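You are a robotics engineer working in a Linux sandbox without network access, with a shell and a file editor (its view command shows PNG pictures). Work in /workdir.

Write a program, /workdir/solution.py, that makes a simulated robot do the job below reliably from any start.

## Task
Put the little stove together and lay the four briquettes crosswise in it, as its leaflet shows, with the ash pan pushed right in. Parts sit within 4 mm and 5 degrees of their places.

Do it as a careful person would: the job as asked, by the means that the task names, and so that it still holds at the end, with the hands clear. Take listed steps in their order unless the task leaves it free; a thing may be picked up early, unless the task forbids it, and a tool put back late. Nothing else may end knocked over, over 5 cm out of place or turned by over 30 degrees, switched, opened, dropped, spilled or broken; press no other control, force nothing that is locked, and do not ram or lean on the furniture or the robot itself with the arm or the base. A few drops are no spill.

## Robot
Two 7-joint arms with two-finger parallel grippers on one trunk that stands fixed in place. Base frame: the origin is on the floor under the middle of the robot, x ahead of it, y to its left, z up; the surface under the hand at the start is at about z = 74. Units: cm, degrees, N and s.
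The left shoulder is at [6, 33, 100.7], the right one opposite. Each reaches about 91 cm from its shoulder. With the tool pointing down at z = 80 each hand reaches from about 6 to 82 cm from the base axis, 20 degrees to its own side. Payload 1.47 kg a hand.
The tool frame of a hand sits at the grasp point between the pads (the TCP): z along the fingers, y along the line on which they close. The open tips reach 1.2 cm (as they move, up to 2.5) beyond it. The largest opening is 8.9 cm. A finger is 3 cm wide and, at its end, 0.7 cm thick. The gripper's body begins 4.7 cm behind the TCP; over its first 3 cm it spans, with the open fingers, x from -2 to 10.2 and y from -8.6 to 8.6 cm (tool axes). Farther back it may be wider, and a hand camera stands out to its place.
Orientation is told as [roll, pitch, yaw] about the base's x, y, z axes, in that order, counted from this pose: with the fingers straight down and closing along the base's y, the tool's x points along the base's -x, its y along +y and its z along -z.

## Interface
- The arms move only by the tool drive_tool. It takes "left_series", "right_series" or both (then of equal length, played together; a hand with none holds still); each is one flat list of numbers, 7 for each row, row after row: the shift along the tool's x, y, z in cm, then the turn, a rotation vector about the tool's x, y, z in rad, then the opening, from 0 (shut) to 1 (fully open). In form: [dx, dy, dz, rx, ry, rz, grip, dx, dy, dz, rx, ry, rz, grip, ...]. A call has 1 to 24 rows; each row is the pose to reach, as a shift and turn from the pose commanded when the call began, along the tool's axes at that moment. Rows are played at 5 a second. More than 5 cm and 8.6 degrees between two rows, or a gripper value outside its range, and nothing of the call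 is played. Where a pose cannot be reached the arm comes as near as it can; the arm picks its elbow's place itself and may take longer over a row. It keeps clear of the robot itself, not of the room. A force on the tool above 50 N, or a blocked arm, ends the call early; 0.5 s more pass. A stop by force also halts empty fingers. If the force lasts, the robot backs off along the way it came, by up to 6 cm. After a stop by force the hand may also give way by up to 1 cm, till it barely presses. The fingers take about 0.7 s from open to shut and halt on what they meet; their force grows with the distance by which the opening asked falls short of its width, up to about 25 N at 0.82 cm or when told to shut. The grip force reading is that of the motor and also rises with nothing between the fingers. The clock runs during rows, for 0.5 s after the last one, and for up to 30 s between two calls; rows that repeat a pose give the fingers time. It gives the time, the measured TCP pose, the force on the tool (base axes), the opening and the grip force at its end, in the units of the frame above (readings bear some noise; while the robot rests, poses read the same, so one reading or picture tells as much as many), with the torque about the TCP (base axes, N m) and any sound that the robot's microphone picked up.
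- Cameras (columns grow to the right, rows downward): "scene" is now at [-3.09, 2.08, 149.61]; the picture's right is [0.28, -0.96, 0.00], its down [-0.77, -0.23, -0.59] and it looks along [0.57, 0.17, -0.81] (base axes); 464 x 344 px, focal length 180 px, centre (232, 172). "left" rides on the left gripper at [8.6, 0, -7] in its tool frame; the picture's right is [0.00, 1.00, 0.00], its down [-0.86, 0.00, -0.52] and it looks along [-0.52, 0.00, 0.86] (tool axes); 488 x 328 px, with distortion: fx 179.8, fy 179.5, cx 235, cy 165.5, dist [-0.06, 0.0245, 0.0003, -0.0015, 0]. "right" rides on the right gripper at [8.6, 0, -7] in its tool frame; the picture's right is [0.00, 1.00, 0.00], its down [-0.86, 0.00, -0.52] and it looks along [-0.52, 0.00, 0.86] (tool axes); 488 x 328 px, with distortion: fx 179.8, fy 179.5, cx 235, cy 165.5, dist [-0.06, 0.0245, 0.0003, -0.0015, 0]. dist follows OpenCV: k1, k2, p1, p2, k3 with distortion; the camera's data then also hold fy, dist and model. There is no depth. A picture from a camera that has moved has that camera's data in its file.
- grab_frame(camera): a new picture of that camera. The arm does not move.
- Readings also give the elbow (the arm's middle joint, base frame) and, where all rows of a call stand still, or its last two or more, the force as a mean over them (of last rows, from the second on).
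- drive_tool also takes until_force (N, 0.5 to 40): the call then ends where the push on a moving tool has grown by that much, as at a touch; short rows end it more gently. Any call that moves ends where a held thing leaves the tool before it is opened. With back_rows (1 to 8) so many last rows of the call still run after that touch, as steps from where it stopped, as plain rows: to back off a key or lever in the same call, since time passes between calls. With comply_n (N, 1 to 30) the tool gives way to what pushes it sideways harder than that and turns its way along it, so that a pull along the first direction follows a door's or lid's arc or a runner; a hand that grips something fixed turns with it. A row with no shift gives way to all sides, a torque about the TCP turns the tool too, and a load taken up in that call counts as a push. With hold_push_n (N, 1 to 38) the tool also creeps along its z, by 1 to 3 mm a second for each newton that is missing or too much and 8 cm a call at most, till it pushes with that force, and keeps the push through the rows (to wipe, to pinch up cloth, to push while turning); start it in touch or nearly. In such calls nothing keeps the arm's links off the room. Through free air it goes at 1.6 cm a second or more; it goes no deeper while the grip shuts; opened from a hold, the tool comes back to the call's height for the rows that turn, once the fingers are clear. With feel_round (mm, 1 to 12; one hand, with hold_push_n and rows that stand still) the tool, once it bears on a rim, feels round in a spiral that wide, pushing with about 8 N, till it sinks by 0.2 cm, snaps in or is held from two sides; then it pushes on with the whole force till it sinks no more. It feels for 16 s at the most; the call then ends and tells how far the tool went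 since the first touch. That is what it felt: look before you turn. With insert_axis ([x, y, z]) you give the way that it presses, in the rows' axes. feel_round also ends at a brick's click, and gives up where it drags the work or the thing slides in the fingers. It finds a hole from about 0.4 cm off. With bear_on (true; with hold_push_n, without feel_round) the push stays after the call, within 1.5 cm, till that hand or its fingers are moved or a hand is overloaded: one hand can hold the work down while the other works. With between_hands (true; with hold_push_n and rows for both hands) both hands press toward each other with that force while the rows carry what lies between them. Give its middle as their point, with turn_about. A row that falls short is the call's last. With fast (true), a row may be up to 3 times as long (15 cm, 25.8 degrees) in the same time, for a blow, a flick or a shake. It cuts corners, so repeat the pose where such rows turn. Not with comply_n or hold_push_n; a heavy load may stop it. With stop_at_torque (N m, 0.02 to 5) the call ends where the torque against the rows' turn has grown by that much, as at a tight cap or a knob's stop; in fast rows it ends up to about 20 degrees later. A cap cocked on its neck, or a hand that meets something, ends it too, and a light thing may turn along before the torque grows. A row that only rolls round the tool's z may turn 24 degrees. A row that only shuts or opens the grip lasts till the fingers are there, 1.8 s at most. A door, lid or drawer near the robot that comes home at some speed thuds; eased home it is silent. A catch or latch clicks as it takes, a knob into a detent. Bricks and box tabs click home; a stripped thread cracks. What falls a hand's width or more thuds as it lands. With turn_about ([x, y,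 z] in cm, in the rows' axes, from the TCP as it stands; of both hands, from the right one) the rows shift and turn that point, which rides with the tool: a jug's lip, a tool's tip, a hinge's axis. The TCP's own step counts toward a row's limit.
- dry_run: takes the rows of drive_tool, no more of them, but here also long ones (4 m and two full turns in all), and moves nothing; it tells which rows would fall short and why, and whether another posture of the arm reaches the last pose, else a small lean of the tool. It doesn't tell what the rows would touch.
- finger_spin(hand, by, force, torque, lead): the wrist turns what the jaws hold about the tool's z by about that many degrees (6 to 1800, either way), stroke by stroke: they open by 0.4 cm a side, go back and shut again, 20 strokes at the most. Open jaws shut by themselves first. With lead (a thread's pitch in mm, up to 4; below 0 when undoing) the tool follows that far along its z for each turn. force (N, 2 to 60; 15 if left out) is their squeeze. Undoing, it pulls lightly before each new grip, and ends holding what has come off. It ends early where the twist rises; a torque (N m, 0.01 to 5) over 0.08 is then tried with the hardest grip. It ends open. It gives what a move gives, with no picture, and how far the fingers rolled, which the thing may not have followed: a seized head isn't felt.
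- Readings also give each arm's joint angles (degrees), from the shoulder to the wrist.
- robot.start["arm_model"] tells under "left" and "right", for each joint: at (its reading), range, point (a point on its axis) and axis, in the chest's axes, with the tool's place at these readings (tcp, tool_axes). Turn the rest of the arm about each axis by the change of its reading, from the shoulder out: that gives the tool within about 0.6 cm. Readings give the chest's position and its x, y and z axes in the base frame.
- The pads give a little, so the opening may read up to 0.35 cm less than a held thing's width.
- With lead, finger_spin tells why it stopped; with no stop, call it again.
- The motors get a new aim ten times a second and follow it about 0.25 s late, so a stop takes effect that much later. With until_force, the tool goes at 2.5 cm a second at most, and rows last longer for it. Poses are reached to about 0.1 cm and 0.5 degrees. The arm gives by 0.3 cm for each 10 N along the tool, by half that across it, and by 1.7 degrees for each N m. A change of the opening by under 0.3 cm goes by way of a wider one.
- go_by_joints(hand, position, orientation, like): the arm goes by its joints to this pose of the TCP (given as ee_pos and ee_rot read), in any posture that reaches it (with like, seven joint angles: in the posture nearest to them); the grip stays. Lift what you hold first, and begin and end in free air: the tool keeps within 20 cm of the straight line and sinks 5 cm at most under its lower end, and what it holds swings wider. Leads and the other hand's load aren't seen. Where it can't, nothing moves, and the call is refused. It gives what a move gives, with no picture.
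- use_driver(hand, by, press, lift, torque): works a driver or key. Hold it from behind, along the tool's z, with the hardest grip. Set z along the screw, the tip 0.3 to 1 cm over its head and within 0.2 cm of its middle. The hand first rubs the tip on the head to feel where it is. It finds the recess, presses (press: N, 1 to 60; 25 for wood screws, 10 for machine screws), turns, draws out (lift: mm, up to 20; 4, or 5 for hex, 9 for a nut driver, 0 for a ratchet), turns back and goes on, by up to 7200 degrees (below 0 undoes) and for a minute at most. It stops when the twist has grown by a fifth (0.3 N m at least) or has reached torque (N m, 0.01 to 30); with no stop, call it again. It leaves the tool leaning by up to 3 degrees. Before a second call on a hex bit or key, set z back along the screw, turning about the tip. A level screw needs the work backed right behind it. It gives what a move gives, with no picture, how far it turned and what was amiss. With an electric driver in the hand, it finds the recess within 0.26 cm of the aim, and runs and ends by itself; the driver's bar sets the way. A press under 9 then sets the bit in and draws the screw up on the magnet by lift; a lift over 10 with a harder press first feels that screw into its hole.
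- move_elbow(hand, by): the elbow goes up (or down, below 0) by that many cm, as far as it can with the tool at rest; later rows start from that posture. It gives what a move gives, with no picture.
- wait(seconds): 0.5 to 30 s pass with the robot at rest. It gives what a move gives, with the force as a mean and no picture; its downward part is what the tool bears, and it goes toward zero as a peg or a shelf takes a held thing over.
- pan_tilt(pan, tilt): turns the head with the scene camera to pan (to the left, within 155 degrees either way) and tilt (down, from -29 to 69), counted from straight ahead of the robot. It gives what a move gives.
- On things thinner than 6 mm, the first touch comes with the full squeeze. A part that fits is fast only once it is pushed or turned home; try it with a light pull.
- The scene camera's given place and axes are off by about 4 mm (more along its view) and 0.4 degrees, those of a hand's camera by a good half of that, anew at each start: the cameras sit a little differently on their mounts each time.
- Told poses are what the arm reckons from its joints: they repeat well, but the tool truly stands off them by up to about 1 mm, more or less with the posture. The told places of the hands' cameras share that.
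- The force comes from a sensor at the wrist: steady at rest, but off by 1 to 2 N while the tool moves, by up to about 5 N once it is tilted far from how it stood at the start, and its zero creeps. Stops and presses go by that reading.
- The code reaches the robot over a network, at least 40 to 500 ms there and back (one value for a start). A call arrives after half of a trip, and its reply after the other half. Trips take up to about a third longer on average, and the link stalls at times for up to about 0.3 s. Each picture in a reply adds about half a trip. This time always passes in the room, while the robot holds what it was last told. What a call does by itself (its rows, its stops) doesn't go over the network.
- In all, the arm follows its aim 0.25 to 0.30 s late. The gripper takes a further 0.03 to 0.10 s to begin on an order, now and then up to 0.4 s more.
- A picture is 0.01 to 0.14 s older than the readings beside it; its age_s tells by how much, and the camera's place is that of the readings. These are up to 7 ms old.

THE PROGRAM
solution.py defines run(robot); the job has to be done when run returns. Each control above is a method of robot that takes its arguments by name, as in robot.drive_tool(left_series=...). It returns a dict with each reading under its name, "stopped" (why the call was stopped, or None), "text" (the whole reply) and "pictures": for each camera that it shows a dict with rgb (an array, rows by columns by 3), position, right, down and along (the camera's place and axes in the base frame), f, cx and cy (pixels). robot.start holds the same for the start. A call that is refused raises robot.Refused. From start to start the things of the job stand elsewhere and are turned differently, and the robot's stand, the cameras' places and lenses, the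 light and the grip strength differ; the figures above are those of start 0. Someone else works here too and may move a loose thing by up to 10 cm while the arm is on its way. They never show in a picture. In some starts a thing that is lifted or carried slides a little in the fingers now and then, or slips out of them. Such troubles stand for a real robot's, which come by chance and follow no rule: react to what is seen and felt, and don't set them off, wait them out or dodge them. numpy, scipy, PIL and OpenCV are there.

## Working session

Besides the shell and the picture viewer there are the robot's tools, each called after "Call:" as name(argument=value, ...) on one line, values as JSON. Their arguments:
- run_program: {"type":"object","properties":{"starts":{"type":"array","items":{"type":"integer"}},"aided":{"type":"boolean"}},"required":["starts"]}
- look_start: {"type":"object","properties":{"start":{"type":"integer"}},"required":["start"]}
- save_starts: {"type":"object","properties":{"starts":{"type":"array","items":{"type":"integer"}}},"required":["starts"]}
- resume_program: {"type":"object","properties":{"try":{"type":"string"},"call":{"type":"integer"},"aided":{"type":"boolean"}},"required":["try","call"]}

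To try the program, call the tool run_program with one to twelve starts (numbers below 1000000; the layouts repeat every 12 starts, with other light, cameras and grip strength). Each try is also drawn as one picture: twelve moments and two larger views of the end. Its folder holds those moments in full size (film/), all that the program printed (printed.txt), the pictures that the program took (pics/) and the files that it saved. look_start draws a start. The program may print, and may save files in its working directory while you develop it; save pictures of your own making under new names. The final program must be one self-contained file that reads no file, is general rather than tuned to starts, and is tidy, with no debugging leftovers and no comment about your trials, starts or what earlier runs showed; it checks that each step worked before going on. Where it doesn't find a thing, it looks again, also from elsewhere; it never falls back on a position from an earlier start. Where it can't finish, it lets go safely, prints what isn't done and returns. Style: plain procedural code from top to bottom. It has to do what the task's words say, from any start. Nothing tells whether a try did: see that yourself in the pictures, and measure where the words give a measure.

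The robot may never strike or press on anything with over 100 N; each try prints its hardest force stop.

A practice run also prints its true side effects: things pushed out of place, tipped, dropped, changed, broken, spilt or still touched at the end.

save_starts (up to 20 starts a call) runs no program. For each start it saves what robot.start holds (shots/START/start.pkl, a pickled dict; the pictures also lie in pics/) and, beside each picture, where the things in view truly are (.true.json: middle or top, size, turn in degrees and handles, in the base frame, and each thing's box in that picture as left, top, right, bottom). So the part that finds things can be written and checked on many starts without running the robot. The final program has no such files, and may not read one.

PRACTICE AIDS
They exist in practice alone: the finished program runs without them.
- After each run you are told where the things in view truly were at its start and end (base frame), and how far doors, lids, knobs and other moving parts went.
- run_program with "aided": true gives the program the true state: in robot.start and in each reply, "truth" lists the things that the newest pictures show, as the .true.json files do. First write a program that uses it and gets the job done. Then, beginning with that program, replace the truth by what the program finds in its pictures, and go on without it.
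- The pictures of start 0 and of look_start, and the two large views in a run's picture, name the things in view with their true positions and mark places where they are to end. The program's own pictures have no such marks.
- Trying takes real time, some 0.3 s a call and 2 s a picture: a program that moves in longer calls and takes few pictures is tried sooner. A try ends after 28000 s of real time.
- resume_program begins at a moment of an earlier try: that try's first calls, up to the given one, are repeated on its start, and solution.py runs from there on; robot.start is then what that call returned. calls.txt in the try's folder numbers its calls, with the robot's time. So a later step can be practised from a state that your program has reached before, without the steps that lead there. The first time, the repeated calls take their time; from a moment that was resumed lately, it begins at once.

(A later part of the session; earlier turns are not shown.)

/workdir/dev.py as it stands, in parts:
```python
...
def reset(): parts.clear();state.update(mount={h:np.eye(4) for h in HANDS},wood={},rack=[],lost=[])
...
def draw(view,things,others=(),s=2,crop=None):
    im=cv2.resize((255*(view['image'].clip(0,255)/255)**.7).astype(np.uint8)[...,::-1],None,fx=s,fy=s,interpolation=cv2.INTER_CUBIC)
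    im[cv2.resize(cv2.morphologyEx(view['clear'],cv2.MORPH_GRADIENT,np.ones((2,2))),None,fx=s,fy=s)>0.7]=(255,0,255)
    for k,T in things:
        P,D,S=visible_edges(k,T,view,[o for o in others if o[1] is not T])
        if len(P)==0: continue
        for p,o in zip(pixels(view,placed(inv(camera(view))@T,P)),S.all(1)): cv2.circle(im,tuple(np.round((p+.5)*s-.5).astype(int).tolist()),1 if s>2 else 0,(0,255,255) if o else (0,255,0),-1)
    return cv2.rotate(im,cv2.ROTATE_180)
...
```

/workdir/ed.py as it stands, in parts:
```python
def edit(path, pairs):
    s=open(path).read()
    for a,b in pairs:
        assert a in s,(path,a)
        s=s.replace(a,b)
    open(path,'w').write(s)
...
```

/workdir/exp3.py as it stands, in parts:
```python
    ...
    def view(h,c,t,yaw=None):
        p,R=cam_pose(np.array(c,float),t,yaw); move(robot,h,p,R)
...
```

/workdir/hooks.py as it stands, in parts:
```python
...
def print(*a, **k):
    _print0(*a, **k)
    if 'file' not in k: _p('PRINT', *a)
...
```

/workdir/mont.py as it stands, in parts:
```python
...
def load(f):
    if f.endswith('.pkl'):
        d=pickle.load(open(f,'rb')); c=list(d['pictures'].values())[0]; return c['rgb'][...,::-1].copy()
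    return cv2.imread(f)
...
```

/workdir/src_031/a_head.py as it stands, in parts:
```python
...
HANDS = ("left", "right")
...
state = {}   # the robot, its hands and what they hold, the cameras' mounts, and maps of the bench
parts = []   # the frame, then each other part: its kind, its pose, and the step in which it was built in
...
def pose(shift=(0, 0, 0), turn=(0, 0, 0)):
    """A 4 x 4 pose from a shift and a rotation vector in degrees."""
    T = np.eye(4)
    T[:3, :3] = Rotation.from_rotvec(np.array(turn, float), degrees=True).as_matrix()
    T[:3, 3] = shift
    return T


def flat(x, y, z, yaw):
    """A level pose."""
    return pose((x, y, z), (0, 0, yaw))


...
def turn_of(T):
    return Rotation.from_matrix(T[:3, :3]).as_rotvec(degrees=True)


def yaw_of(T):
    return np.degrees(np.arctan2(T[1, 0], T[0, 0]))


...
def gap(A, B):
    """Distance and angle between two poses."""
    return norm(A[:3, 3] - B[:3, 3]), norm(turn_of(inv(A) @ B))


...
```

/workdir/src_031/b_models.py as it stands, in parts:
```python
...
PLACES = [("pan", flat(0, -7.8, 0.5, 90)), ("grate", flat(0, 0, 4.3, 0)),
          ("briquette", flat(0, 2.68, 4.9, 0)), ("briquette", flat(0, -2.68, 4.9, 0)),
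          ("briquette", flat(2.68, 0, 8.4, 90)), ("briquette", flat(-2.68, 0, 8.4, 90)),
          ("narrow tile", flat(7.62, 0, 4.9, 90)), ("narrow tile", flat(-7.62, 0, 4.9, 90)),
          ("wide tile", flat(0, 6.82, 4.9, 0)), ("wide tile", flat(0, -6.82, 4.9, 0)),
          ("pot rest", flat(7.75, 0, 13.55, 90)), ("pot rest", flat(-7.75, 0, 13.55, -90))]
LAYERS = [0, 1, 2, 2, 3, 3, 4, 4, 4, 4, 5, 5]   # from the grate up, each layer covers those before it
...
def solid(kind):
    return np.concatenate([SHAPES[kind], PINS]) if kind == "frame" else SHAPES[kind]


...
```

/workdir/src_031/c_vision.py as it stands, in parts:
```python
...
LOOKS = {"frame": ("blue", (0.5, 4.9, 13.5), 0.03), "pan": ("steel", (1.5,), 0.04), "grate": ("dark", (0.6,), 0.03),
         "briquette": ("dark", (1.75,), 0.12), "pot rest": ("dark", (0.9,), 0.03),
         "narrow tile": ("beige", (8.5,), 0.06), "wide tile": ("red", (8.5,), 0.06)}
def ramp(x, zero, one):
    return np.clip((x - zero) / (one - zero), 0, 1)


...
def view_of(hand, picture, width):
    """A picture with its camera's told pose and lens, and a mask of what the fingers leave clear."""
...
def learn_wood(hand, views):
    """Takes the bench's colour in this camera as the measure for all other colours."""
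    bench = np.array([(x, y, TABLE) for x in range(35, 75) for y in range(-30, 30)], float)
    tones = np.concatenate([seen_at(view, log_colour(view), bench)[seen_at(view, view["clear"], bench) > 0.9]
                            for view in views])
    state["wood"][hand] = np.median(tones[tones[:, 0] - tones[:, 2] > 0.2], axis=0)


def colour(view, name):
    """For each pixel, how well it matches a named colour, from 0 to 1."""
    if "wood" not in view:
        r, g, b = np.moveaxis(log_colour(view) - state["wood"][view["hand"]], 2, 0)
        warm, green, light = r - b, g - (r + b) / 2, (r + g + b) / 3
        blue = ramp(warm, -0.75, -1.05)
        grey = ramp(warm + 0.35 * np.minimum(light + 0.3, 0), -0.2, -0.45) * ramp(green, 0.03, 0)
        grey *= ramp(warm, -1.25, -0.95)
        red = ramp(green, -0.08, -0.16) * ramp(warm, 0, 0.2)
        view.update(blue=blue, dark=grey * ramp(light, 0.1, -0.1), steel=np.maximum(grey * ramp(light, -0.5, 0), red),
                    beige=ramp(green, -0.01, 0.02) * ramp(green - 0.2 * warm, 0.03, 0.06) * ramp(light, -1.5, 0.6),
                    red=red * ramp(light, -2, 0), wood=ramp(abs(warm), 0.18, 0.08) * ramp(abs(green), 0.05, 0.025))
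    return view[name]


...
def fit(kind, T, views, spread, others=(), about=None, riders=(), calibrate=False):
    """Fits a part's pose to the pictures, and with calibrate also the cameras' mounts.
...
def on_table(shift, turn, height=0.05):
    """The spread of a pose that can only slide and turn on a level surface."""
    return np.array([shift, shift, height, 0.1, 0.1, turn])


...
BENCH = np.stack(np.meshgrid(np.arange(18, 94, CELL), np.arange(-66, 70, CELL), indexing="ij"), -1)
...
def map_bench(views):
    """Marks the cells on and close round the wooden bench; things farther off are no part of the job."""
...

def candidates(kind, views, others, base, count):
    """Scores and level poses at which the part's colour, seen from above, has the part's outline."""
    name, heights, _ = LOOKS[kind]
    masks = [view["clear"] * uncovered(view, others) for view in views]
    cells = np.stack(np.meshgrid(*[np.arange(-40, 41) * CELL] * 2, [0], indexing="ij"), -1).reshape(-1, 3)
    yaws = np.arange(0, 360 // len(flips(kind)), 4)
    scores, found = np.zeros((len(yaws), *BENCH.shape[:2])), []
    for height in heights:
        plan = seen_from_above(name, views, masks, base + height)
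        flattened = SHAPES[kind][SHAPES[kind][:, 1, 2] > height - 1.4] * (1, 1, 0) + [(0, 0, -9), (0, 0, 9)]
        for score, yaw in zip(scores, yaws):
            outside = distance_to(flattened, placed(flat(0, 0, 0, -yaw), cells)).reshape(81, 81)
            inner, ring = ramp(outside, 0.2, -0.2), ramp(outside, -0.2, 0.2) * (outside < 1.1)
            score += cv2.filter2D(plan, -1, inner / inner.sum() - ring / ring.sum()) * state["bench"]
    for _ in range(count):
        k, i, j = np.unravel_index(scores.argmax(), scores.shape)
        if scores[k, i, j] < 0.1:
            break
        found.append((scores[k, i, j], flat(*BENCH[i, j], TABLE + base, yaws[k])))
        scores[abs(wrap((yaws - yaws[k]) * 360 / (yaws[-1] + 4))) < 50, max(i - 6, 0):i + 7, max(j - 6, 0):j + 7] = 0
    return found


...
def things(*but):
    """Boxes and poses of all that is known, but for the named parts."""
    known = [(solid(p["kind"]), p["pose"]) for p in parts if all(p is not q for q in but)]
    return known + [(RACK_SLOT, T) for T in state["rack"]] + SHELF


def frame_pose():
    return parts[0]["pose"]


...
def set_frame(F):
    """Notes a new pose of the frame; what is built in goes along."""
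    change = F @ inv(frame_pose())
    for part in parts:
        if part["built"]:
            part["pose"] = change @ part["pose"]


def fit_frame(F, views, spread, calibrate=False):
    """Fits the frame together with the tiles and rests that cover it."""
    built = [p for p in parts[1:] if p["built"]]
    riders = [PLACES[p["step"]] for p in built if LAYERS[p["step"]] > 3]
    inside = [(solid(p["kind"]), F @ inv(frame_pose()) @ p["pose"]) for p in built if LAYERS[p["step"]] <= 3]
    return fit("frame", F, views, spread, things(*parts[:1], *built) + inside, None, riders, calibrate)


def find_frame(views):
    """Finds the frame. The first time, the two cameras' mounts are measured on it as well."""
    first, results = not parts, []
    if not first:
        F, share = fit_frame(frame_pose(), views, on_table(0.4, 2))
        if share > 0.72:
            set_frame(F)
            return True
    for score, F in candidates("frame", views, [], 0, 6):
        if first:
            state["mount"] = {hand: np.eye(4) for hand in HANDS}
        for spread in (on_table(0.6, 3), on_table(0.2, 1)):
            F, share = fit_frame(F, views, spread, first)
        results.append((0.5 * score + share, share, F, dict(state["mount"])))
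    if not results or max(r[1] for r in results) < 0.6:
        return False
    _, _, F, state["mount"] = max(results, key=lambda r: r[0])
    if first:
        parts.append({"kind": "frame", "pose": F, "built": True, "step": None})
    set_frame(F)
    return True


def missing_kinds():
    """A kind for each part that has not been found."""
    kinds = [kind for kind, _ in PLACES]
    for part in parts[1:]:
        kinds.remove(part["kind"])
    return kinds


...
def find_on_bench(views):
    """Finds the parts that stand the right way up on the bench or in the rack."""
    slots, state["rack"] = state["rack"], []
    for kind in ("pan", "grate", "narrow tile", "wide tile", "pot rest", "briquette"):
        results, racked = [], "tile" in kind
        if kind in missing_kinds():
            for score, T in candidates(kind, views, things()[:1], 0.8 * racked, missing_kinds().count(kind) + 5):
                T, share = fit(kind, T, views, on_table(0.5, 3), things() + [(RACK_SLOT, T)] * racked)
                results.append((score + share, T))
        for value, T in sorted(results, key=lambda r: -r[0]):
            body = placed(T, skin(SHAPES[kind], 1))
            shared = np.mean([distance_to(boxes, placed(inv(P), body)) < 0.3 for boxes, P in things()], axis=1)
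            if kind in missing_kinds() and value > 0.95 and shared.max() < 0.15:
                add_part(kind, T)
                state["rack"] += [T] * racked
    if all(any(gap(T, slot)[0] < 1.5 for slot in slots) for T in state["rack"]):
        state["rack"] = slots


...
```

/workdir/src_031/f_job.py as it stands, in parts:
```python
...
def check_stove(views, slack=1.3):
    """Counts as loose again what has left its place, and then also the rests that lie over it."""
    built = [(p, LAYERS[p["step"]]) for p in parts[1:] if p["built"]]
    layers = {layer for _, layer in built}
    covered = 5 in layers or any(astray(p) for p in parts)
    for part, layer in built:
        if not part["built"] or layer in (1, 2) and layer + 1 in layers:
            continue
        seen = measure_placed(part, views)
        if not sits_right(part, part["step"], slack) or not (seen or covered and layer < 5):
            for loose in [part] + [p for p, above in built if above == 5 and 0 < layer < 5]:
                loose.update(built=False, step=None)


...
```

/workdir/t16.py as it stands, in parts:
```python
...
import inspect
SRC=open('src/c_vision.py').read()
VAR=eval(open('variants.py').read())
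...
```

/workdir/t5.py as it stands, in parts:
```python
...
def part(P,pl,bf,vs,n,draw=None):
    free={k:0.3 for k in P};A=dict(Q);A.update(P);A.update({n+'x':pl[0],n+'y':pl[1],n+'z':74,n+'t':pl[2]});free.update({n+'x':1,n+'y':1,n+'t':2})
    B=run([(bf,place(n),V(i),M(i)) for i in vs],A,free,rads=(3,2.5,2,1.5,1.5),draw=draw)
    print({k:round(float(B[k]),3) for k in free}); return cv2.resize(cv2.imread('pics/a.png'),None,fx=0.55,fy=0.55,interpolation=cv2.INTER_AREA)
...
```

```bash
cd /workdir && cat > t40.py <<'EOF'
import sys
exec(open('dev.py').read())
from PIL import Image
R=sys.argv[1]
def L(n):
    f=glob.glob(f'runs/{R}/pics/{n:03d}_*.json')[0];h=f.split('_')[-1][:-5]
    c=json.load(open(f));c['rgb']=np.array(Image.open(f[:-4]+'png').convert('RGB'));return view_of(h,c,8.89)
nums=sorted(int(os.path.basename(f)[:3]) for f in glob.glob(f'runs/{R}/pics/*.json') if not '/000_' in f)
def start():
    reset();V=[L(n) for n in nums[:6]]
    for h in HANDS: learn_wood(h,[v for v in V if v['hand']==h])
    map_bench(V);print(find_frame(V))
    W=V+[L(n) for n in nums[6:16]]
    for _ in range(2): set_frame(fit_frame(frame_pose(), W, on_table(0.2, 1), True)[0])
    return V
EOF
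cat > t41.py <<'EOF'
exec(open('t40.py').read())
print([n for n in nums if 370<n<440])
start();print(frame_pose()[:3,3],yaw_of(frame_pose()))
parts[0]['pose']=flat(48.9,13.8,74,-69)@pose((0,1.75,0))
for s,(k,T) in enumerate(PLACES): parts.append(dict(kind=k,pose=frame_pose()@T,built=True,step=s))
C=[L(n) for n in nums if 395<=n<=405]
print(len(C))
F,sh=fit_frame(frame_pose(),C,np.array([0.3,0.3,0.08,0.15,0.15,1.5]));print('frame',sh,gap(F,frame_pose()));set_frame(F)
for p in parts[1:]:
    T,sh=fit(p['kind'],p['pose'],C,np.array((0.3,0.3,0.2,1,1,2)),things(p));D=inv(p['pose'])@T
    print(p['kind'],round(sh,2),D[:3,3].round(2),turn_of(D).round(1))
ims=[draw(v,[(p['kind'],p['pose']) for p in parts[7:9]],things(),2) for v in C]
cv2.imwrite('pics/m.png',np.vstack([np.hstack(ims[:2]),np.hstack(ims[2:4])]))
S=[L(n) for n in nums if 406<=n<=421]
print('all built',fit_frame(frame_pose(),S,on_table(0.4,2))[1])
for p in (parts[7],parts[11],parts[12]): p['built']=False
print('some loose',fit_frame(frame_pose(),S,on_table(0.4,2))[1])
parts[:]=[p for p in parts if p['built']]
print('removed',fit_frame(frame_pose(),S,on_table(0.4,2))[1])
EOF
OMP_NUM_THREADS=1 python t41.py 031_start65
```

```text
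[372, 374, 377, 381, 383, 385, 391, 397, 399, 402, 406, 408, 414, 419, 421, 424, 429, 431, 437]
True
[69.32405634 -1.37553522 74.01622052] -92.6867813680238
3
frame 0.7435694506920698 (np.float64(0.11731035851107365), np.float64(0.5786601423891619))
pan 0.62 [ 0.1  -0.07 -0.07] [ 0.2  0.  -0.5]
grate 0.0 [-0. -0.  0.] [-0. -0.  0.]
briquette 0.0 [-0. -0.  0.] [-0. -0.  0.]
briquette 0.0 [-0. -0.  0.] [-0. -0.  0.]
briquette 0.0 [-0.  0.  0.] [ 0.  0. -0.]
briquette 0.0 [ 0. -0.  0.] [ 0.  0. -0.]
narrow tile 0.35 [-0.    0.14  0.09] [-0.   0.1 -0.3]
narrow tile 0.0 [0. 0. 0.] [ 0.  0. -0.]
wide tile 0.0 [-0. -0.  0.] [-0. -0.  0.]
wide tile 0.3 [ 0.   -0.03  0.  ] [ 0.   0.  -0.2]
pot rest 0.0 [-0. -0.  0.] [ 0.  0. -0.]
pot rest 0.0 [-0.  0.  0.] [-0. -0. -0.]Traceback (most recent call last):
  File "/workdir/t41.py", line 13, in <module>
    cv2.imwrite('pics/m.png',np.vstack([np.hstack(ims[:2]),np.hstack(ims[2:4])]))
                             ~~~~~~~~~^^^^^^^^^^^^^^^^^^^^^^^^^^^^^^^^^^^^^^^^^^
    return _nx.concatenate(arrs, 0, dtype=dtype, casting=casting)
           ~~~~~~~~~~~~~~~^^^^^^^^^^^^^^^^^^^^^^^^^^^^^^^^^^^^^^^
ValueError: all the input array dimensions except for the concatenation axis must match exactly, but along dimension 1, the array at index 0 has size 1952 and the array at index 1 has size 976
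```

```bash
cd /workdir && cat >> t40.py <<'EOF'
grabs=[int(l.split()[0]) for l in open(f'runs/{R}/calls.txt') if 'grab_frame' in l]
assert len(grabs)==len(nums)
def G(a,b): return [L(n) for n,g in zip(nums,grabs) if a<=g<=b]
EOF
sed -i 's/^C=.*/C=G(395,403)/; s/^S=.*/S=G(407,419)/' t41.py; OMP_NUM_THREADS=1 python t41.py 031_start65
```

```text
[372, 374, 377, 381, 383, 385, 391, 397, 399, 402, 406, 408, 414, 419, 421, 424, 429, 431, 437]
True
[69.32405634 -1.37553522 74.01622052] -92.6867813680238
5
frame 0.7829177024168986 (np.float64(0.10133548949992696), np.float64(0.37531176280122613))
pan 0.46 [ 0.03 -0.12 -0.06] [ 0.4 -0.3 -1.5]
grate 0.54 [ 0.06  0.08 -0.  ] [-0.  -0.4  0.1]
briquette 0.52 [0.04 0.04 0.13] [-0.  -0.   0.3]
briquette 0.55 [0.09 0.05 0.14] [ 0. -0. -1.]
briquette 0.73 [ 0.03 -0.03  0.12] [ 0.   0.1 -0.4]
briquette 0.79 [ 0.04 -0.05  0.16] [ 0.   0.3 -0. ]
narrow tile 0.51 [ 0.    0.1  -0.04] [0.3 0.  0.1]
narrow tile 0.31 [-0.    0.31  0.03] [ 0.1  0.  -0.5]
wide tile 0.87 [-0.    0.06 -0.04] [0.1 0.4 0.2]
wide tile 0.89 [-0.01 -0.01 -0.09] [0.2 0.2 0. ]
pot rest 0.89 [0.02 0.02 0.06] [-0.4 -0.1  0.1]
pot rest 0.89 [-0.02  0.04  0.06] [-0.4  0.1 -0. ]
all built 0.8525747178608138
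some loose 0.805152732269496
removed 0.6466109982843353
```

View /workdir/pics/m.png

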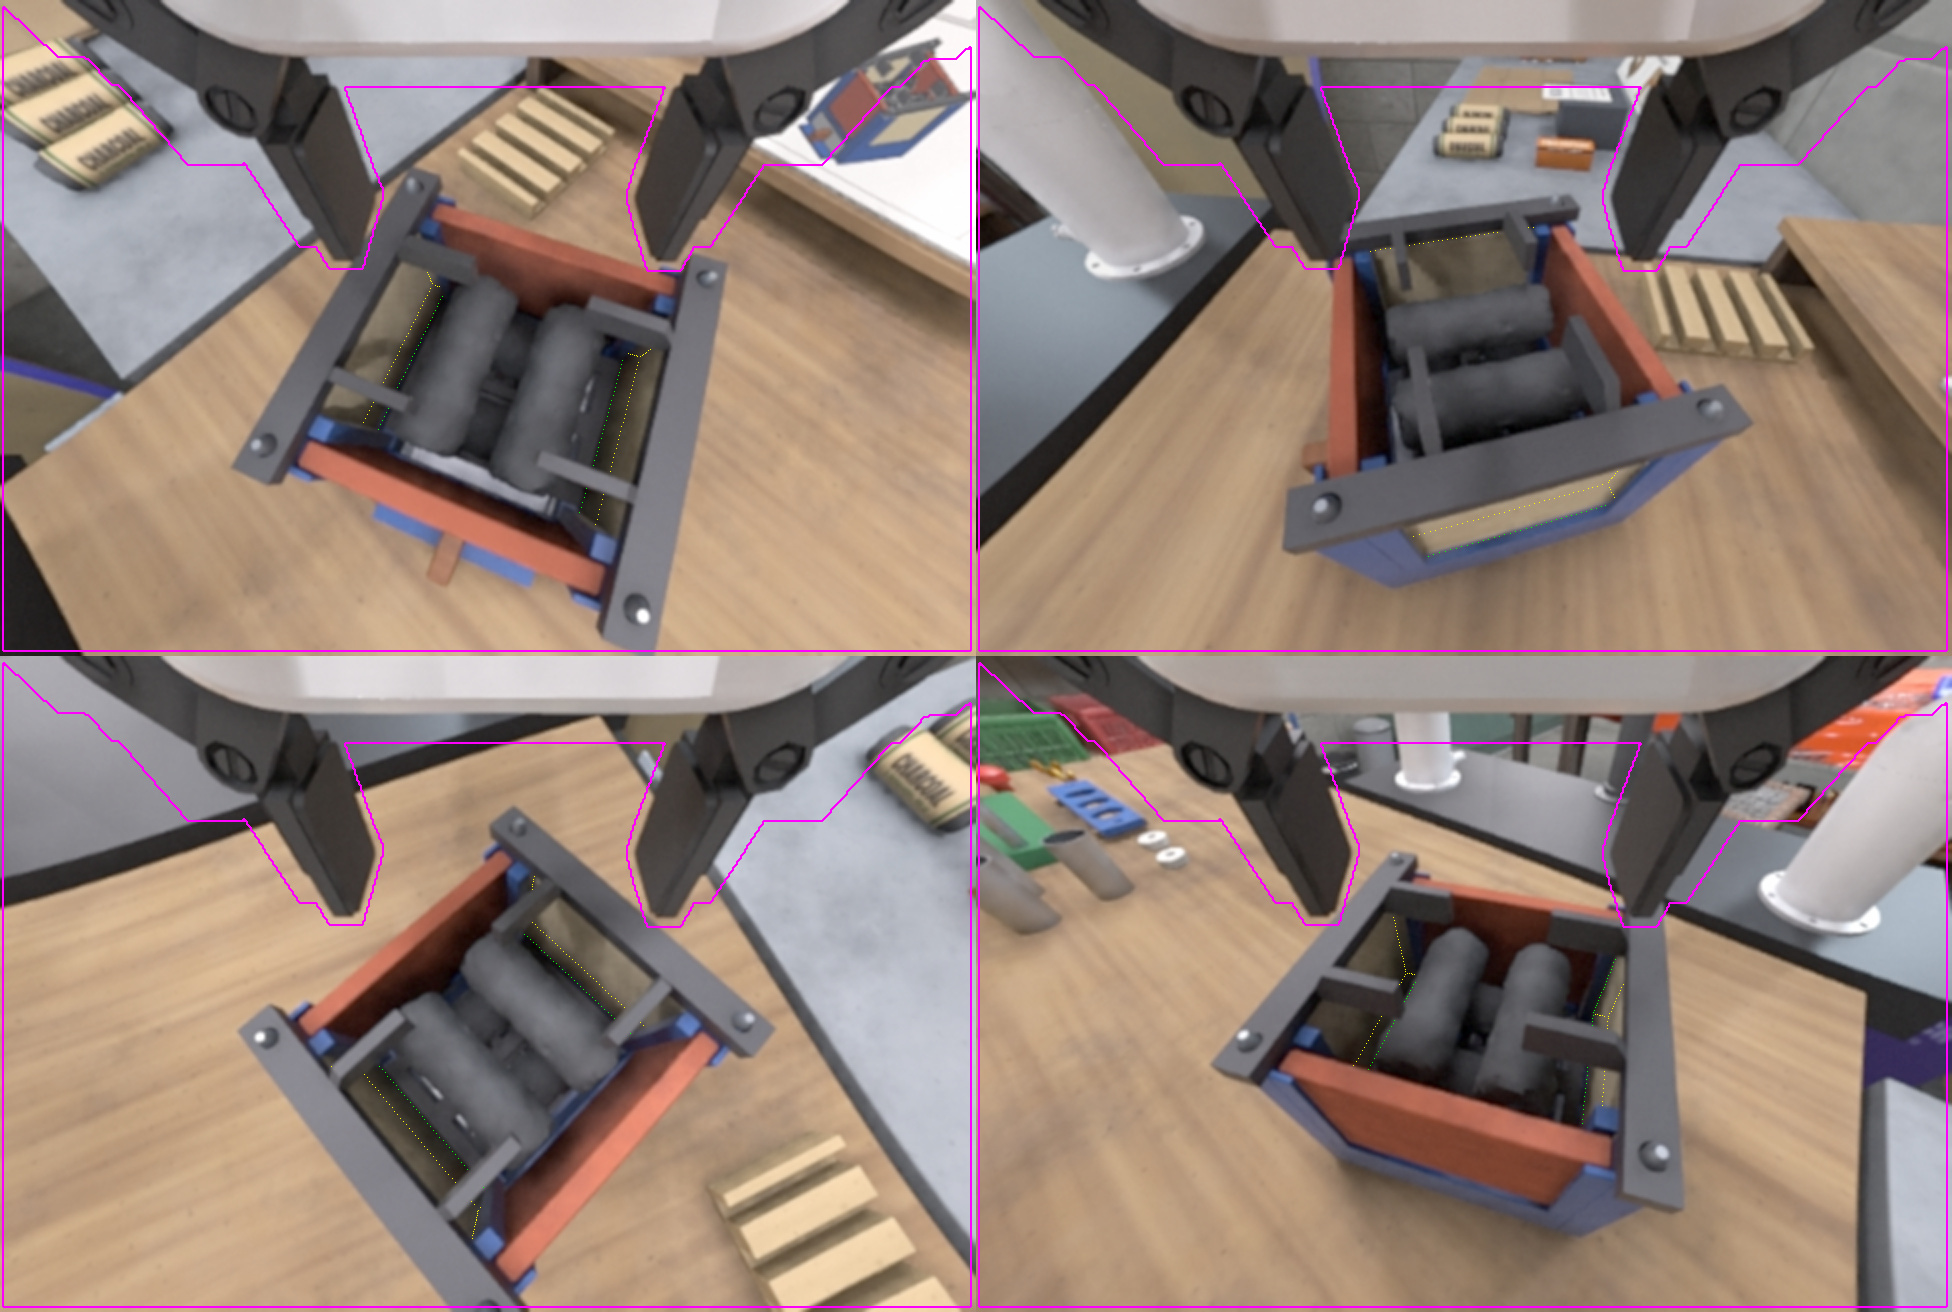

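```bash
cd /workdir && cat > t42.py <<'EOF'
exec(open('t40.py').read())
start()
parts[0]['pose']=F0=flat(48.9,13.8,74,-69)@pose((0,1.75,0))
for s,(k,T) in enumerate(PLACES): parts.append(dict(kind=k,pose=frame_pose()@T,built=True,step=s))
S=G(407,419);map_bench(S)
allp=list(parts)
for name,keep in (('all',allp),('removed',[p for i,p in enumerate(allp) if i not in (7,11,12)])):
    parts[:]=keep;print(name)
    for score,F in candidates('frame',S,[],0,6):
        d=gap(F,F0)
        for sp in (on_table(0.6,3),on_table(0.2,1)): F,sh=fit_frame(F,S,sp)
        print(round(score,2),np.round(d,1),round(sh,2),np.round(gap(F,F0),2))
EOF
OMP_NUM_THREADS=1 python t42.py 031_start65; cat runs/031_start60/printed.txt; grep -h "is not where" runs/0[12]*/printed.txt runs/03*/printed.txt | sort | uniq -c
```

```text
True
all
0.58 [78.5 69. ] 0.19 [79.12 68.82]
0.44 [ 78.5 111. ] 0.15 [ 76.54 113.31]
0.39 [76.9 19. ] 0.16 [76.89 23.03]
0.39 [ 76.9 161. ] 0.16 [ 76.49 155.98]
0.37 [76.8  3. ] 0.16 [76.07  2.01]
0.36 [75.7 69. ] 0.13 [74.29 71.34]
removed
0.58 [78.5 69. ] 0.26 [79.28 71.25]
0.44 [ 78.5 111. ] 0.11 [ 78.62 113.11]
0.39 [76.9 19. ] 0.14 [76.59 22.64]
0.39 [ 76.9 161. ] 0.15 [ 76.5  156.23]
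0.37 [76.8  3. ] 0.13 [76.62  5.33]
0.36 [75.7 69. ] 0.16 [77.05 65.64]
Looking again, as the briquette does not sit right.
The stove is together.
      1 Looking again, as the briquette is not where it was.
      4 Looking again, as the pan is not where it was.
      1 Looking again, as the pot rest is not where it was.
      2 TROUBLE briquette the briquette is not where it was
      4 TROUBLE pot rest the frame is not where it was
      2 TROUBLE pot rest the pot rest is not where it was
```

```bash
cd /workdir && cat > t43.py <<'EOF'
exec(open('t40.py').read())
V=start()
print('first',[(round(s,2),round(gap(F,frame_pose())[0])) for s,F in candidates('frame',V,[],0,6)])
if len(sys.argv)>2:
  parts[0]['pose']=F0=flat(48.9,13.8,74,-69)@pose((0,1.75,0))
  for s,(k,T) in enumerate(PLACES): parts.append(dict(kind=k,pose=frame_pose()@T,built=True,step=s))
  S=G(407,419);map_bench(S);state['bench']&=norm(BENCH-F0[:2,3],axis=2)<18
  allp=list(parts)
  for name,keep in (('all',allp),('removed',[p for i,p in enumerate(allp) if i not in (7,11,12)])):
    parts[:]=keep;print(name)
    for score,F in candidates('frame',S,[],0,6):
        d=gap(F,F0)
        for sp in (on_table(0.6,3),on_table(0.2,1)): F,sh=fit_frame(F,S,sp)
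        print(round(score,2),np.round(d,1),round(sh,2),np.round(gap(F,F0),2))
EOF
OMP_NUM_THREADS=1 python t43.py 031_start65 x; for s in 55 56 57 58 59 60 61 62 63 64 66; do OMP_NUM_THREADS=1 python t43.py 031_start$s | tail -1; done
```

```text
True
first [(np.float64(1.23), 0), (np.float64(1.17), 0), (np.float64(0.82), 1), (np.float64(0.79), 3), (np.float64(0.77), 3), (np.float64(0.7), 1)]
all
0.16 [  4.4 119. ] 0.18 [  4.8  116.58]
0.15 [  2.3 151. ] 0.19 [  2.21 153.97]
0.14 [ 4.4 61. ] 0.15 [ 5.13 64.79]
0.14 [ 9.3 61. ] 0.11 [ 9.08 56.4 ]
0.14 [  2.4 125. ] 0.16 [  2.47 118.73]
0.13 [  9.3 119. ] 0.08 [  9.75 118.94]
removed
0.16 [  4.4 119. ] 0.11 [  3.43 119.55]
0.15 [  2.3 151. ] 0.13 [  1.21 155.66]
0.14 [ 4.4 61. ] 0.12 [ 3.51 67.68]
0.14 [ 9.3 61. ] 0.1 [ 9.42 54.68]
0.14 [  2.4 125. ] 0.1 [  1.6  120.18]
0.13 [  9.3 119. ] 0.06 [  9.26 126.27]
first [(np.float64(1.41), 0), (np.float64(1.21), 0), (np.float64(0.98), 3), (np.float64(0.9), 0), (np.float64(0.86), 1), (np.float64(0.83), 3)]
first [(np.float64(1.47), 0), (np.float64(1.26), 0), (np.float64(0.98), 0), (np.float64(0.91), 0), (np.float64(0.79), 4), (np.float64(0.69), 3)]
first [(np.float64(1.27), 0), (np.float64(1.21), 0), (np.float64(0.82), 3), (np.float64(0.81), 1), (np.float64(0.77), 1), (np.float64(0.74), 3)]
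first [(np.float64(1.27), 0), (np.float64(1.18), 0), (np.float64(0.84), 2), (np.float64(0.78), 1), (np.float64(0.74), 1), (np.float64(0.73), 3)]
first [(np.float64(1.33), 0), (np.float64(1.12), 0), (np.float64(0.98), 1), (np.float64(0.89), 1), (np.float64(0.77), 3), (np.float64(0.71), 4)]
first [(np.float64(1.32), 0), (np.float64(1.26), 0), (np.float64(0.81), 3), (np.float64(0.78), 1), (np.float64(0.74), 3), (np.float64(0.7), 3)]
first [(np.float64(1.26), 0), (np.float64(1.17), 0), (np.float64(0.81), 2), (np.float64(0.78), 1), (np.float64(0.78), 3), (np.float64(0.72), 3)]
first [(np.float64(1.24), 0), (np.float64(1.18), 0), (np.float64(0.84), 3), (np.float64(0.8), 2), (np.float64(0.77), 1), (np.float64(0.72), 3)]
first [(np.float64(1.26), 0), (np.float64(1.19), 0), (np.float64(0.79), 3), (np.float64(0.77), 1), (np.float64(0.72), 1), (np.float64(0.7), 3)]
first [(np.float64(1.24), 0), (np.float64(1.18), 0), (np.float64(0.8), 3), (np.float64(0.75), 0), (np.float64(0.74), 2), (np.float64(0.71), 1)]
first [(np.float64(1.19), 0), (np.float64(1.13), 0), (np.float64(0.85), 3), (np.float64(0.79), 1), (np.float64(0.77), 1), (np.float64(0.72), 3)]
```

```bash
cd /workdir && cat > t44.py <<'EOF'
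exec(open('t40.py').read())
V=start()
parts[0]['pose']=F0=flat(48.9,13.8,74,-69)@pose((0,1.75,0))
for s,(k,T) in enumerate(PLACES): parts.append(dict(kind=k,pose=frame_pose()@T,built=True,step=s))
S=G(407,419);map_bench(S);state['bench']&=norm(BENCH-F0[:2,3],axis=2)<18
allp=list(parts)
for v in S: colour(v,'blue');v['any']=np.max([v[n] for n in ('blue','dark','red','steel')],axis=0);v['nw']=1-v['wood']
for nm in ('any','nw'):
 for hs in ((0.5,4.9,13.5),(0.5,4.9),(4.9,)):
    LOOKS['frame']=(nm,hs,0.03);C=candidates('frame',S,[],0,6);LOOKS['frame']=('blue',hs,0.03);print(nm,hs)
    for score,F in C:
        d=gap(F,F0)
        for sp in (on_table(0.6,3),on_table(0.2,1)): F,sh=fit_frame(F,S,sp)
        print('  ',round(score,2),np.round(d,1),round(sh,2),np.round(gap(F,F0),2))
EOF
OMP_NUM_THREADS=1 python t44.py 031_start65
```

```text
True
any (0.5, 4.9, 13.5)
   0.87 [ 1.3 91. ] 0.29 [ 1.06 90.11]
   0.83 [0.3 1. ] 0.85 [0.11 0.41]
   0.78 [ 1.3 89. ] 0.26 [ 0.9  90.39]
   0.72 [  0.3 179. ] 0.81 [1.1000e-01 1.7956e+02]
   0.67 [ 1.7 93. ] 0.24 [ 1.61 91.78]
   0.51 [ 4.1 91. ] 0.22 [ 3.52 90.25]
any (0.5, 4.9)
   0.73 [ 1.3 91. ] 0.29 [ 1.06 90.11]
   0.65 [ 1.6 89. ] 0.26 [ 0.88 90.35]
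   0.6 [ 1.5 93. ] 0.29 [ 0.93 90.87]
   0.6 [2.3 1. ] 0.85 [0.11 0.4 ]
   0.56 [  3.5 177. ] 0.42 [  2.31 179.77]
   0.53 [ 3.5 91. ] 0.2 [ 2.04 89.69]
any (4.9,)
   0.31 [ 1.3 89. ] 0.26 [ 0.9  90.39]
   0.31 [ 1.3 91. ] 0.29 [ 1.06 90.11]
   0.23 [  1.9 179. ] 0.81 [1.1000e-01 1.7955e+02]
   0.23 [1.9 1. ] 0.85 [0.11 0.4 ]
   0.22 [ 1.8 89. ] 0.22 [ 2.3  92.08]
   0.22 [ 1.8 91. ] 0.19 [ 1.55 92.55]
nw (0.5, 4.9, 13.5)
   0.89 [ 1.3 91. ] 0.29 [ 1.06 90.11]
   0.87 [ 1.3 93. ] 0.29 [ 0.93 90.86]
   0.77 [0.3 1. ] 0.85 [0.11 0.41]
   0.73 [  0.7 179. ] 0.81 [1.1000e-01 1.7955e+02]
   0.69 [ 1.6 89. ] 0.26 [ 0.88 90.35]
   0.63 [ 1.7 87. ] 0.25 [ 0.87 88.73]
nw (0.5, 4.9)
   0.72 [ 1.6 91. ] 0.29 [ 1.07 90.1 ]
   0.7 [ 1.3 93. ] 0.29 [ 0.93 90.86]
   0.59 [ 3.3 93. ] 0.18 [ 3.17 89.92]
   0.58 [0.8 1. ] 0.85 [0.11 0.41]
   0.58 [ 3.5 91. ] 0.2 [ 2.04 89.69]
   0.56 [ 1.6 89. ] 0.26 [ 0.88 90.35]
nw (4.9,)
   0.23 [ 1.3 89. ] 0.26 [ 0.9  90.39]
   0.23 [ 1.3 91. ] 0.29 [ 1.06 90.11]
   0.21 [ 1.8 89. ] 0.22 [ 2.3  92.08]
   0.21 [ 1.8 91. ] 0.19 [ 1.55 92.55]
   0.2 [  0.8 179. ] 0.81 [1.1000e-01 1.7955e+02]
   0.2 [0.8 1. ] 0.85 [0.11 0.41]
```

```bash
cd /workdir && cat ed.py && cat > p1.py <<'EOF'
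from ed import *
edit('src/c_vision.py','''wood=ramp(abs(warm), 0.18, 0.08) * ramp(abs(green), 0.05, 0.025))
''','''wood=ramp(abs(warm), 0.18, 0.08) * ramp(abs(green), 0.05, 0.025))
        view["any"] = 1 - view["wood"]
''')
edit('src/c_vision.py','''def candidates(kind, views, others, base, count):
    """Scores and level poses at which the part's colour, seen from above, has the part's outline."""
    name, heights, _ = LOOKS[kind]
''','''def candidates(kind, name, views, others, base, count, region):
    """Scores and level poses in a region of the bench at which a colour, seen from above, has the part's outline."""
''')
edit('src/c_vision.py','''    for height in heights:
        plan =''','''    for height in LOOKS[kind][1]:
        plan =''')
edit('src/c_vision.py','''ring / ring.sum()) * state["bench"]''','''ring / ring.sum()) * region''')
edit('src/c_vision.py','''    inside = [(solid(p["kind"]), F @ inv(frame_pose()) @ p["pose"]) for p in built if LAYERS[p["step"]] <= 3]
    return fit("frame", F, views, spread, things(*parts[:1], *built) + inside, None, riders, calibrate)
''','''    hiding = [(solid(p["kind"]), F @ inv(frame_pose()) @ p["pose"]) for p in built if LAYERS[p["step"]] <= 3]
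    hiding += [(solid(p["kind"]), p["pose"]) for p in state["lost"]]
    return fit("frame", F, views, spread, things(*parts[:1], *built) + hiding, None, riders, calibrate)
''')
s=open('src/c_vision.py').read()
a=s.index('def find_frame(views):');b=s.index('def missing_kinds')
s=s[:a]+'''def find_frame(views):
    """Finds the frame. The first time, the two cameras' mounts are measured on it as well.

    Later on, parts cover its blue, so round its last place it is also sought by its outline against the wood.
    """
    first, guesses, results = not parts, [], []
    if not first:
        F, share = fit_frame(frame_pose(), views, on_table(0.4, 2))
        if share > 0.72:
            set_frame(F)
            return True
        outlined = candidates("frame", "any", views, [], 0, 10, norm(BENCH - F[:2, 3], axis=2) < 16)
        guesses = [(0, T) for _, T in [(0, F), *outlined] if gap(T, F)[1] < 60]
    for score, F in guesses + candidates("frame", "blue", views, [], 0, 6, state["bench"]):
        if first:
            state["mount"] = {hand: np.eye(4) for hand in HANDS}
        for spread in (on_table(0.6, 3), on_table(0.2, 1)):
            F, share = fit_frame(F, views, spread, first)
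        if share > 0.55:
            results.append((share + 0.5 * score * first, F, dict(state["mount"])))
    if not results:
        return False
    _, F, state["mount"] = max(results, key=lambda r: r[0])
    if first:
        parts.append({"kind": "frame", "pose": F, "built": True, "step": None})
    set_frame(F)
    return True


'''+s[b:]
open('src/c_vision.py','w').write(s)
edit('src/c_vision.py','''            for score, T in candidates(kind, views, things()[:1], 0.8 * racked, missing_kinds().count(kind) + 5):
''','''            count = missing_kinds().count(kind) + 5
            for score, T in candidates(kind, LOOKS[kind][0], views, things()[:1], 0.8 * racked, count, state["bench"]):
''')
edit('src/f_job.py','''        if not part["built"] or layer in (1, 2) and layer + 1 in layers:
            continue
''','''        hidden = (layer in (1, 2) or part["kind"] == "narrow tile") and layer + 1 in layers
        if hidden or not part["built"]:
            continue
''')
EOF
PYTHONPATH=. python p1.py; grep -n "candidates" src/*.py hooks.py
```

```text
def edit(path, pairs):
    s=open(path).read()
    for a,b in pairs:
        assert a in s,(path,a)
        s=s.replace(a,b)
    open(path,'w').write(s)
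def between(path,a,b,new):
    s=open(path).read();i=s.index(a);j=s.index(b,i) if b else len(s)
    open(path,'w').write(s[:i]+new+s[j:])
src/c_vision.py:275:def candidates(kind, views, others, base, count):
src/c_vision.py:343:    for score, F in candidates("frame", views, [], 0, 6):
src/c_vision.py:403:            for score, T in candidates(kind, views, things()[:1], 0.8 * racked, missing_kinds().count(kind) + 5):Traceback (most recent call last):
  File "/workdir/p1.py", line 2, in <module>
    edit('src/c_vision.py','''wood=ramp(abs(warm), 0.18, 0.08) * ramp(abs(green), 0.05, 0.025))
    ~~~~^^^^^^^^^^^^^^^^^^^^^^^^^^^^^^^^^^^^^^^^^^^^^^^^^^^^^^^^^^^^^^^^^^^^^^^^^^^^^^^^^^^^^^^
    ''','''wood=ramp(abs(warm), 0.18, 0.08) * ramp(abs(green), 0.05, 0.025))
    ^^^^^^^^^^^^^^^^^^^^^^^^^^^^^^^^^^^^^^^^^^^^^^^^^^^^^^^^^^^^^^^^^^^^^^^^
            view["any"] = 1 - view["wood"]
            ^^^^^^^^^^^^^^^^^^^^^^^^^^^^^^
    ''')
    ^^^^
TypeError: edit() takes 2 positional arguments but 3 were given
```

```bash
cd /workdir && sed -i 's/^from ed import \*/import ed\ndef edit(p,a,b): ed.edit(p,[(a,b)])/; s/guesses = \[(0, T) for _, T in \[(0, F), \*outlined\]/guesses = [(1, T) for _, T in [(1, F), *outlined]/; s/share + 0.5 \* score \* first/share + 0.5 * score/' p1.py && PYTHONPATH=. python p1.py && grep -n "candidates" src/*.py hooks.py; awk 'length>120' src/*.py
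cat > t45.py <<'EOF'
exec(open('t40.py').read())
V=start()
F0=flat(48.9,13.8,74,-69)@pose((0,1.75,0))
S=G(407,419);map_bench(S)
for loose in ((),(7,11,12)):
  for off in ((0,0,0,0),(1.5,1,0,5),(7,-7,0,20),(-9,2,0,-25)):
    parts[1:]=[];parts[0]['pose']=F0@flat(*off)
    for s,(k,T) in enumerate(PLACES): parts.append(dict(kind=k,pose=frame_pose()@T,built=True,step=s))
    state['lost']=[parts[i] for i in loose]
    parts[:]=[p for i,p in enumerate(parts) if i not in loose]
    t=time.time();print(loose,off,find_frame(S),np.round(gap(frame_pose(),F0),2),round(time.time()-t,1))
EOF
OMP_NUM_THREADS=1 python t45.py 031_start65
```

```text
src/c_vision.py:276:def candidates(kind, name, views, others, base, count, region):
src/c_vision.py:347:        outlined = candidates("frame", "any", views, [], 0, 10, norm(BENCH - F[:2, 3], axis=2) < 16)
src/c_vision.py:349:    for score, F in guesses + candidates("frame", "blue", views, [], 0, 6, state["bench"]):
src/c_vision.py:411:            for score, T in candidates(kind, LOOKS[kind][0], views, things()[:1], 0.8 * racked, count, state["bench"]):
True
() (0, 0, 0, 0) True [0.11 0.39] 0.7
() (1.5, 1, 0, 5) True [0.11 0.41] 15.5
() (7, -7, 0, 20) True [0.11 0.41] 15.7
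() (-9, 2, 0, -25) True [0.11 0.41] 14.6
(7, 11, 12) (0, 0, 0, 0) True [0.11 0.39] 0.4
(7, 11, 12) (1.5, 1, 0, 5) True [0.09 0.29] 12.5
(7, 11, 12) (7, -7, 0, 20) True [0.09 0.28] 12.9
(7, 11, 12) (-9, 2, 0, -25) True [0.1  0.32] 13.7
```

```bash
cd /workdir && sed -i 's/if share > 0.55:\n            results/XX/' src/c_vision.py && python - <<'EOF'
import ed
ed.edit('src/c_vision.py',[("        if share > 0.55:\n            results","        if share > 0.6:\n            results")])
EOF
cat hooks.py | head -120; grep -l "slipped" runs/*/log.txt runs/*/printed.txt | tr '\n' ' '
```

```text
# ---- dev hooks
import pickle, time, sys, traceback
np.set_printoptions(precision=2, suppress=True, linewidth=220)
_LOG = open('log.txt', 'w'); _raw = []; _fits = []; _n = [0]; _truth = [None]; _snaps = []
def _p(*a):
    print('%6.1f' % state['reading']['time_s'], *a, file=_LOG, flush=True)
def _from_truth(t):
    n=t['name'];x,y,z=t['centre'];a=t['yaw'];z0=t['foot_top_z'][0]
    if n=='stove frame': return 'frame',flat(x,y,z0,a)@pose((0,1.75,0)),t['tilt']
    if n=='ash pan': return 'pan',flat(x,y,z0,a+90)@pose((-4.1,0,0)),t['tilt']
    if n=='pot rest': return 'pot rest',flat(x,y,z0,a+90)@pose((0,-2.03,0)),t['tilt']
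    k={'grate':'grate','test briquette':'briquette','narrow clay tile':'narrow tile','wide clay tile':'wide tile'}.get(n)
    if k: return k,flat(x,y,z0,a),t['tilt']
def _err(kind, T):
    tr = _truth[0]
    if not tr: return ''
    tr = tr['things'] if isinstance(tr, dict) else tr
    c = [r for r in map(_from_truth, tr) if r and r[0] == kind]
    if not c: return 'no truth'
    _, B, tilt = min(c, key=lambda r: norm(r[1][:3,3]-T[:3,3]))
    D = inv(B) @ T; a = yaw_of(D)
    if kind not in ('frame','pan','pot rest'): a = (a+90) % 180 - 90
    return 'ERR %s %.1f tilt %.1f/%s' % (D[:3,3], a, np.degrees(np.arccos(min(T[2,2],1))), tilt)
_call0 = call
def call(control, **a):
    _n[0] += 1
    r = _call0(control, **a)
    hand = a.get('hand') or ('left' if 'left_series' in a else 'right')
    o = {k: v for k, v in a.items() if 'series' not in k and k not in ('hand','like','orientation')}
    rows = len(a.get(hand+'_series', [])) // 7
    _p('#%d' % _n[0], control[:5], hand[0], rows, o or '', np.array(r[hand+'_ee_pos']), np.round(r[hand+'_ee_rot'],1), 'F', np.round(r[hand+'_wrist_force'],1), 'T', np.round(r[hand+'_torque'],2), 'op', r[hand+'_opening'],
       'J', np.round(r[hand+'_joint angles']).astype(int)[[2,3,6]], r['stopped'] or '', [l for l in r['text'].split('\n') if 'sound' in l.lower() or 'short' in l.lower()] or '')
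    return r
def snapshot(hand):
    _n[0] += 1
    r = state['robot'].grab_frame(camera=hand)
    _truth[0] = r.get('truth')
    _raw.append((hand, r['pictures'][hand], opening(hand), _truth[0]))
    _p('#%d' % _n[0], 'look', hand, 'view', len(_raw) - 1)
    return r['pictures'][hand]
_look0 = look
def look(hand):
    v = _look0(hand); v['id'] = len(_raw) - 1
    return v
_fit0 = fit
def fit(kind, T, views, spread, others=(), about=None, riders=(), calibrate=False):
    mount = dict(state['mount']); t = time.process_time()
    R, share = _fit0(kind, T, views, spread, others, about, riders, calibrate)
    who = sys._getframe(1).f_code.co_name
    if who == 'try_pose': who = sys._getframe(2).f_code.co_name.replace('<genexpr>', 'find_fallen')
    if who == 'fit_frame': who = sys._getframe(2).f_code.co_name
    if who not in ('find_frame', 'find_on_bench'):
        _fits.append(dict(kind=kind, T=T, ids=[v['id'] for v in views], spread=spread, others=list(others), about=about, riders=riders, R=R, share=share, mount=mount, who=who))
        D = inv(T) @ R
        _p('   fit%d' % (len(_fits)-1), who, kind, 'share %.2f' % share, 'moved', D[:3,3], turn_of(D), _err(kind, R), '%.1fs' % (time.process_time()-t))
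        if calibrate: _p('   mounts', [np.r_[M[:3,3], turn_of(M)] for M in state['mount'].values()])
    return R, share
def _wrap(name):
    f = globals()[name]
    def g(*a, **k):
        _p('>>', name, *[x if isinstance(x, (str, int, complex)) else x.get('kind') if isinstance(x, dict) else '' for x in a])
        r = f(*a, **k)
        if name == 'survey':
            _p('   found', r, [(p['kind'][:2], *np.round(p['pose'][:2,3],1).tolist(), round(yaw_of(p['pose']))) for p in parts])
        if name in ('survey', 'build_in'):
            _snaps.append((name, _n[0], {k: (dict(v) if isinstance(v, dict) else v) for k, v in state.items() if k not in ('robot', 'reading', 'held', 'lost')}, [{k: v for k, v in p.items() if k != 'hold'} for p in parts]))
        return r
    globals()[name] = g
for _name in ('survey', 'build_in', 'take', 'line_up', 'release', 'pull_frame', 'set_aside', 'calibrate', 'slide_in', 'lower_in', 'let_go', 'check_stove', 'put_down', 'push_pan', 'find_fallen', 'centre_briquette'):
    if _name in globals(): _wrap(_name)
_misfit0 = misfit
def misfit(part, goal):
    r = _misfit0(part, goal); D = inv(goal) @ part['pose']; _p('   misfit %.2f' % r, D[:3,3], turn_of(D)); return r
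_off0 = off_place
def off_place(part, step):
    r = _off0(part, step); _p('   off_place', step, part['kind'], '%.2f %.1f' % r); return r
_grasp0 = best_grasp
def best_grasp(part, goal, built):
    t = time.process_time(); r = _grasp0(part, goal, built)
    _p('   grasp', part['kind'], part['pose'][:2,3], '%.1f' % r[0], *([r[1], 'lean %.0f' % np.degrees(np.arcsin(r[3][2,0])), 'x %.1f' % r[3][0,3], 'across %.0f' % np.degrees(np.arcsin(r[3][2,1])), 'w %.1f' % r[2].width] if len(r) > 1 else []), '%.1fs' % (time.process_time()-t)); return r
_print0 = print
def print(*a, **k):
    _print0(*a, **k)
    if 'file' not in k: _p('PRINT', *a)
_run0 = run
def run(robot):
    t = time.process_time()
    try:
        _run0(robot)
    except Exception:
        _p(traceback.format_exc()); print(traceback.format_exc().strip().split('\n')[-1])
    _p('cpu', time.process_time() - t)
    _p('calls', _n[0])
    pickle.dump((_raw, _fits, _snaps, state['wood']), open('data.pkl', 'wb'))
_print0 = lambda *a, **k: None if 'file' not in k and 'ooking' in a[0] else __import__('builtins').print(*a, **k)
runs/014_start11/log.txt runs/014_start3/log.txt runs/015_start15/log.txt runs/017_start24/log.txt runs/017_start30/log.txt runs/019_start42/log.txt runs/014_start11/printed.txt runs/014_start3/printed.txt runs/015_start15/printed.txt runs/020_start44/printed.txt runs/031_start57/printed.txt 
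```

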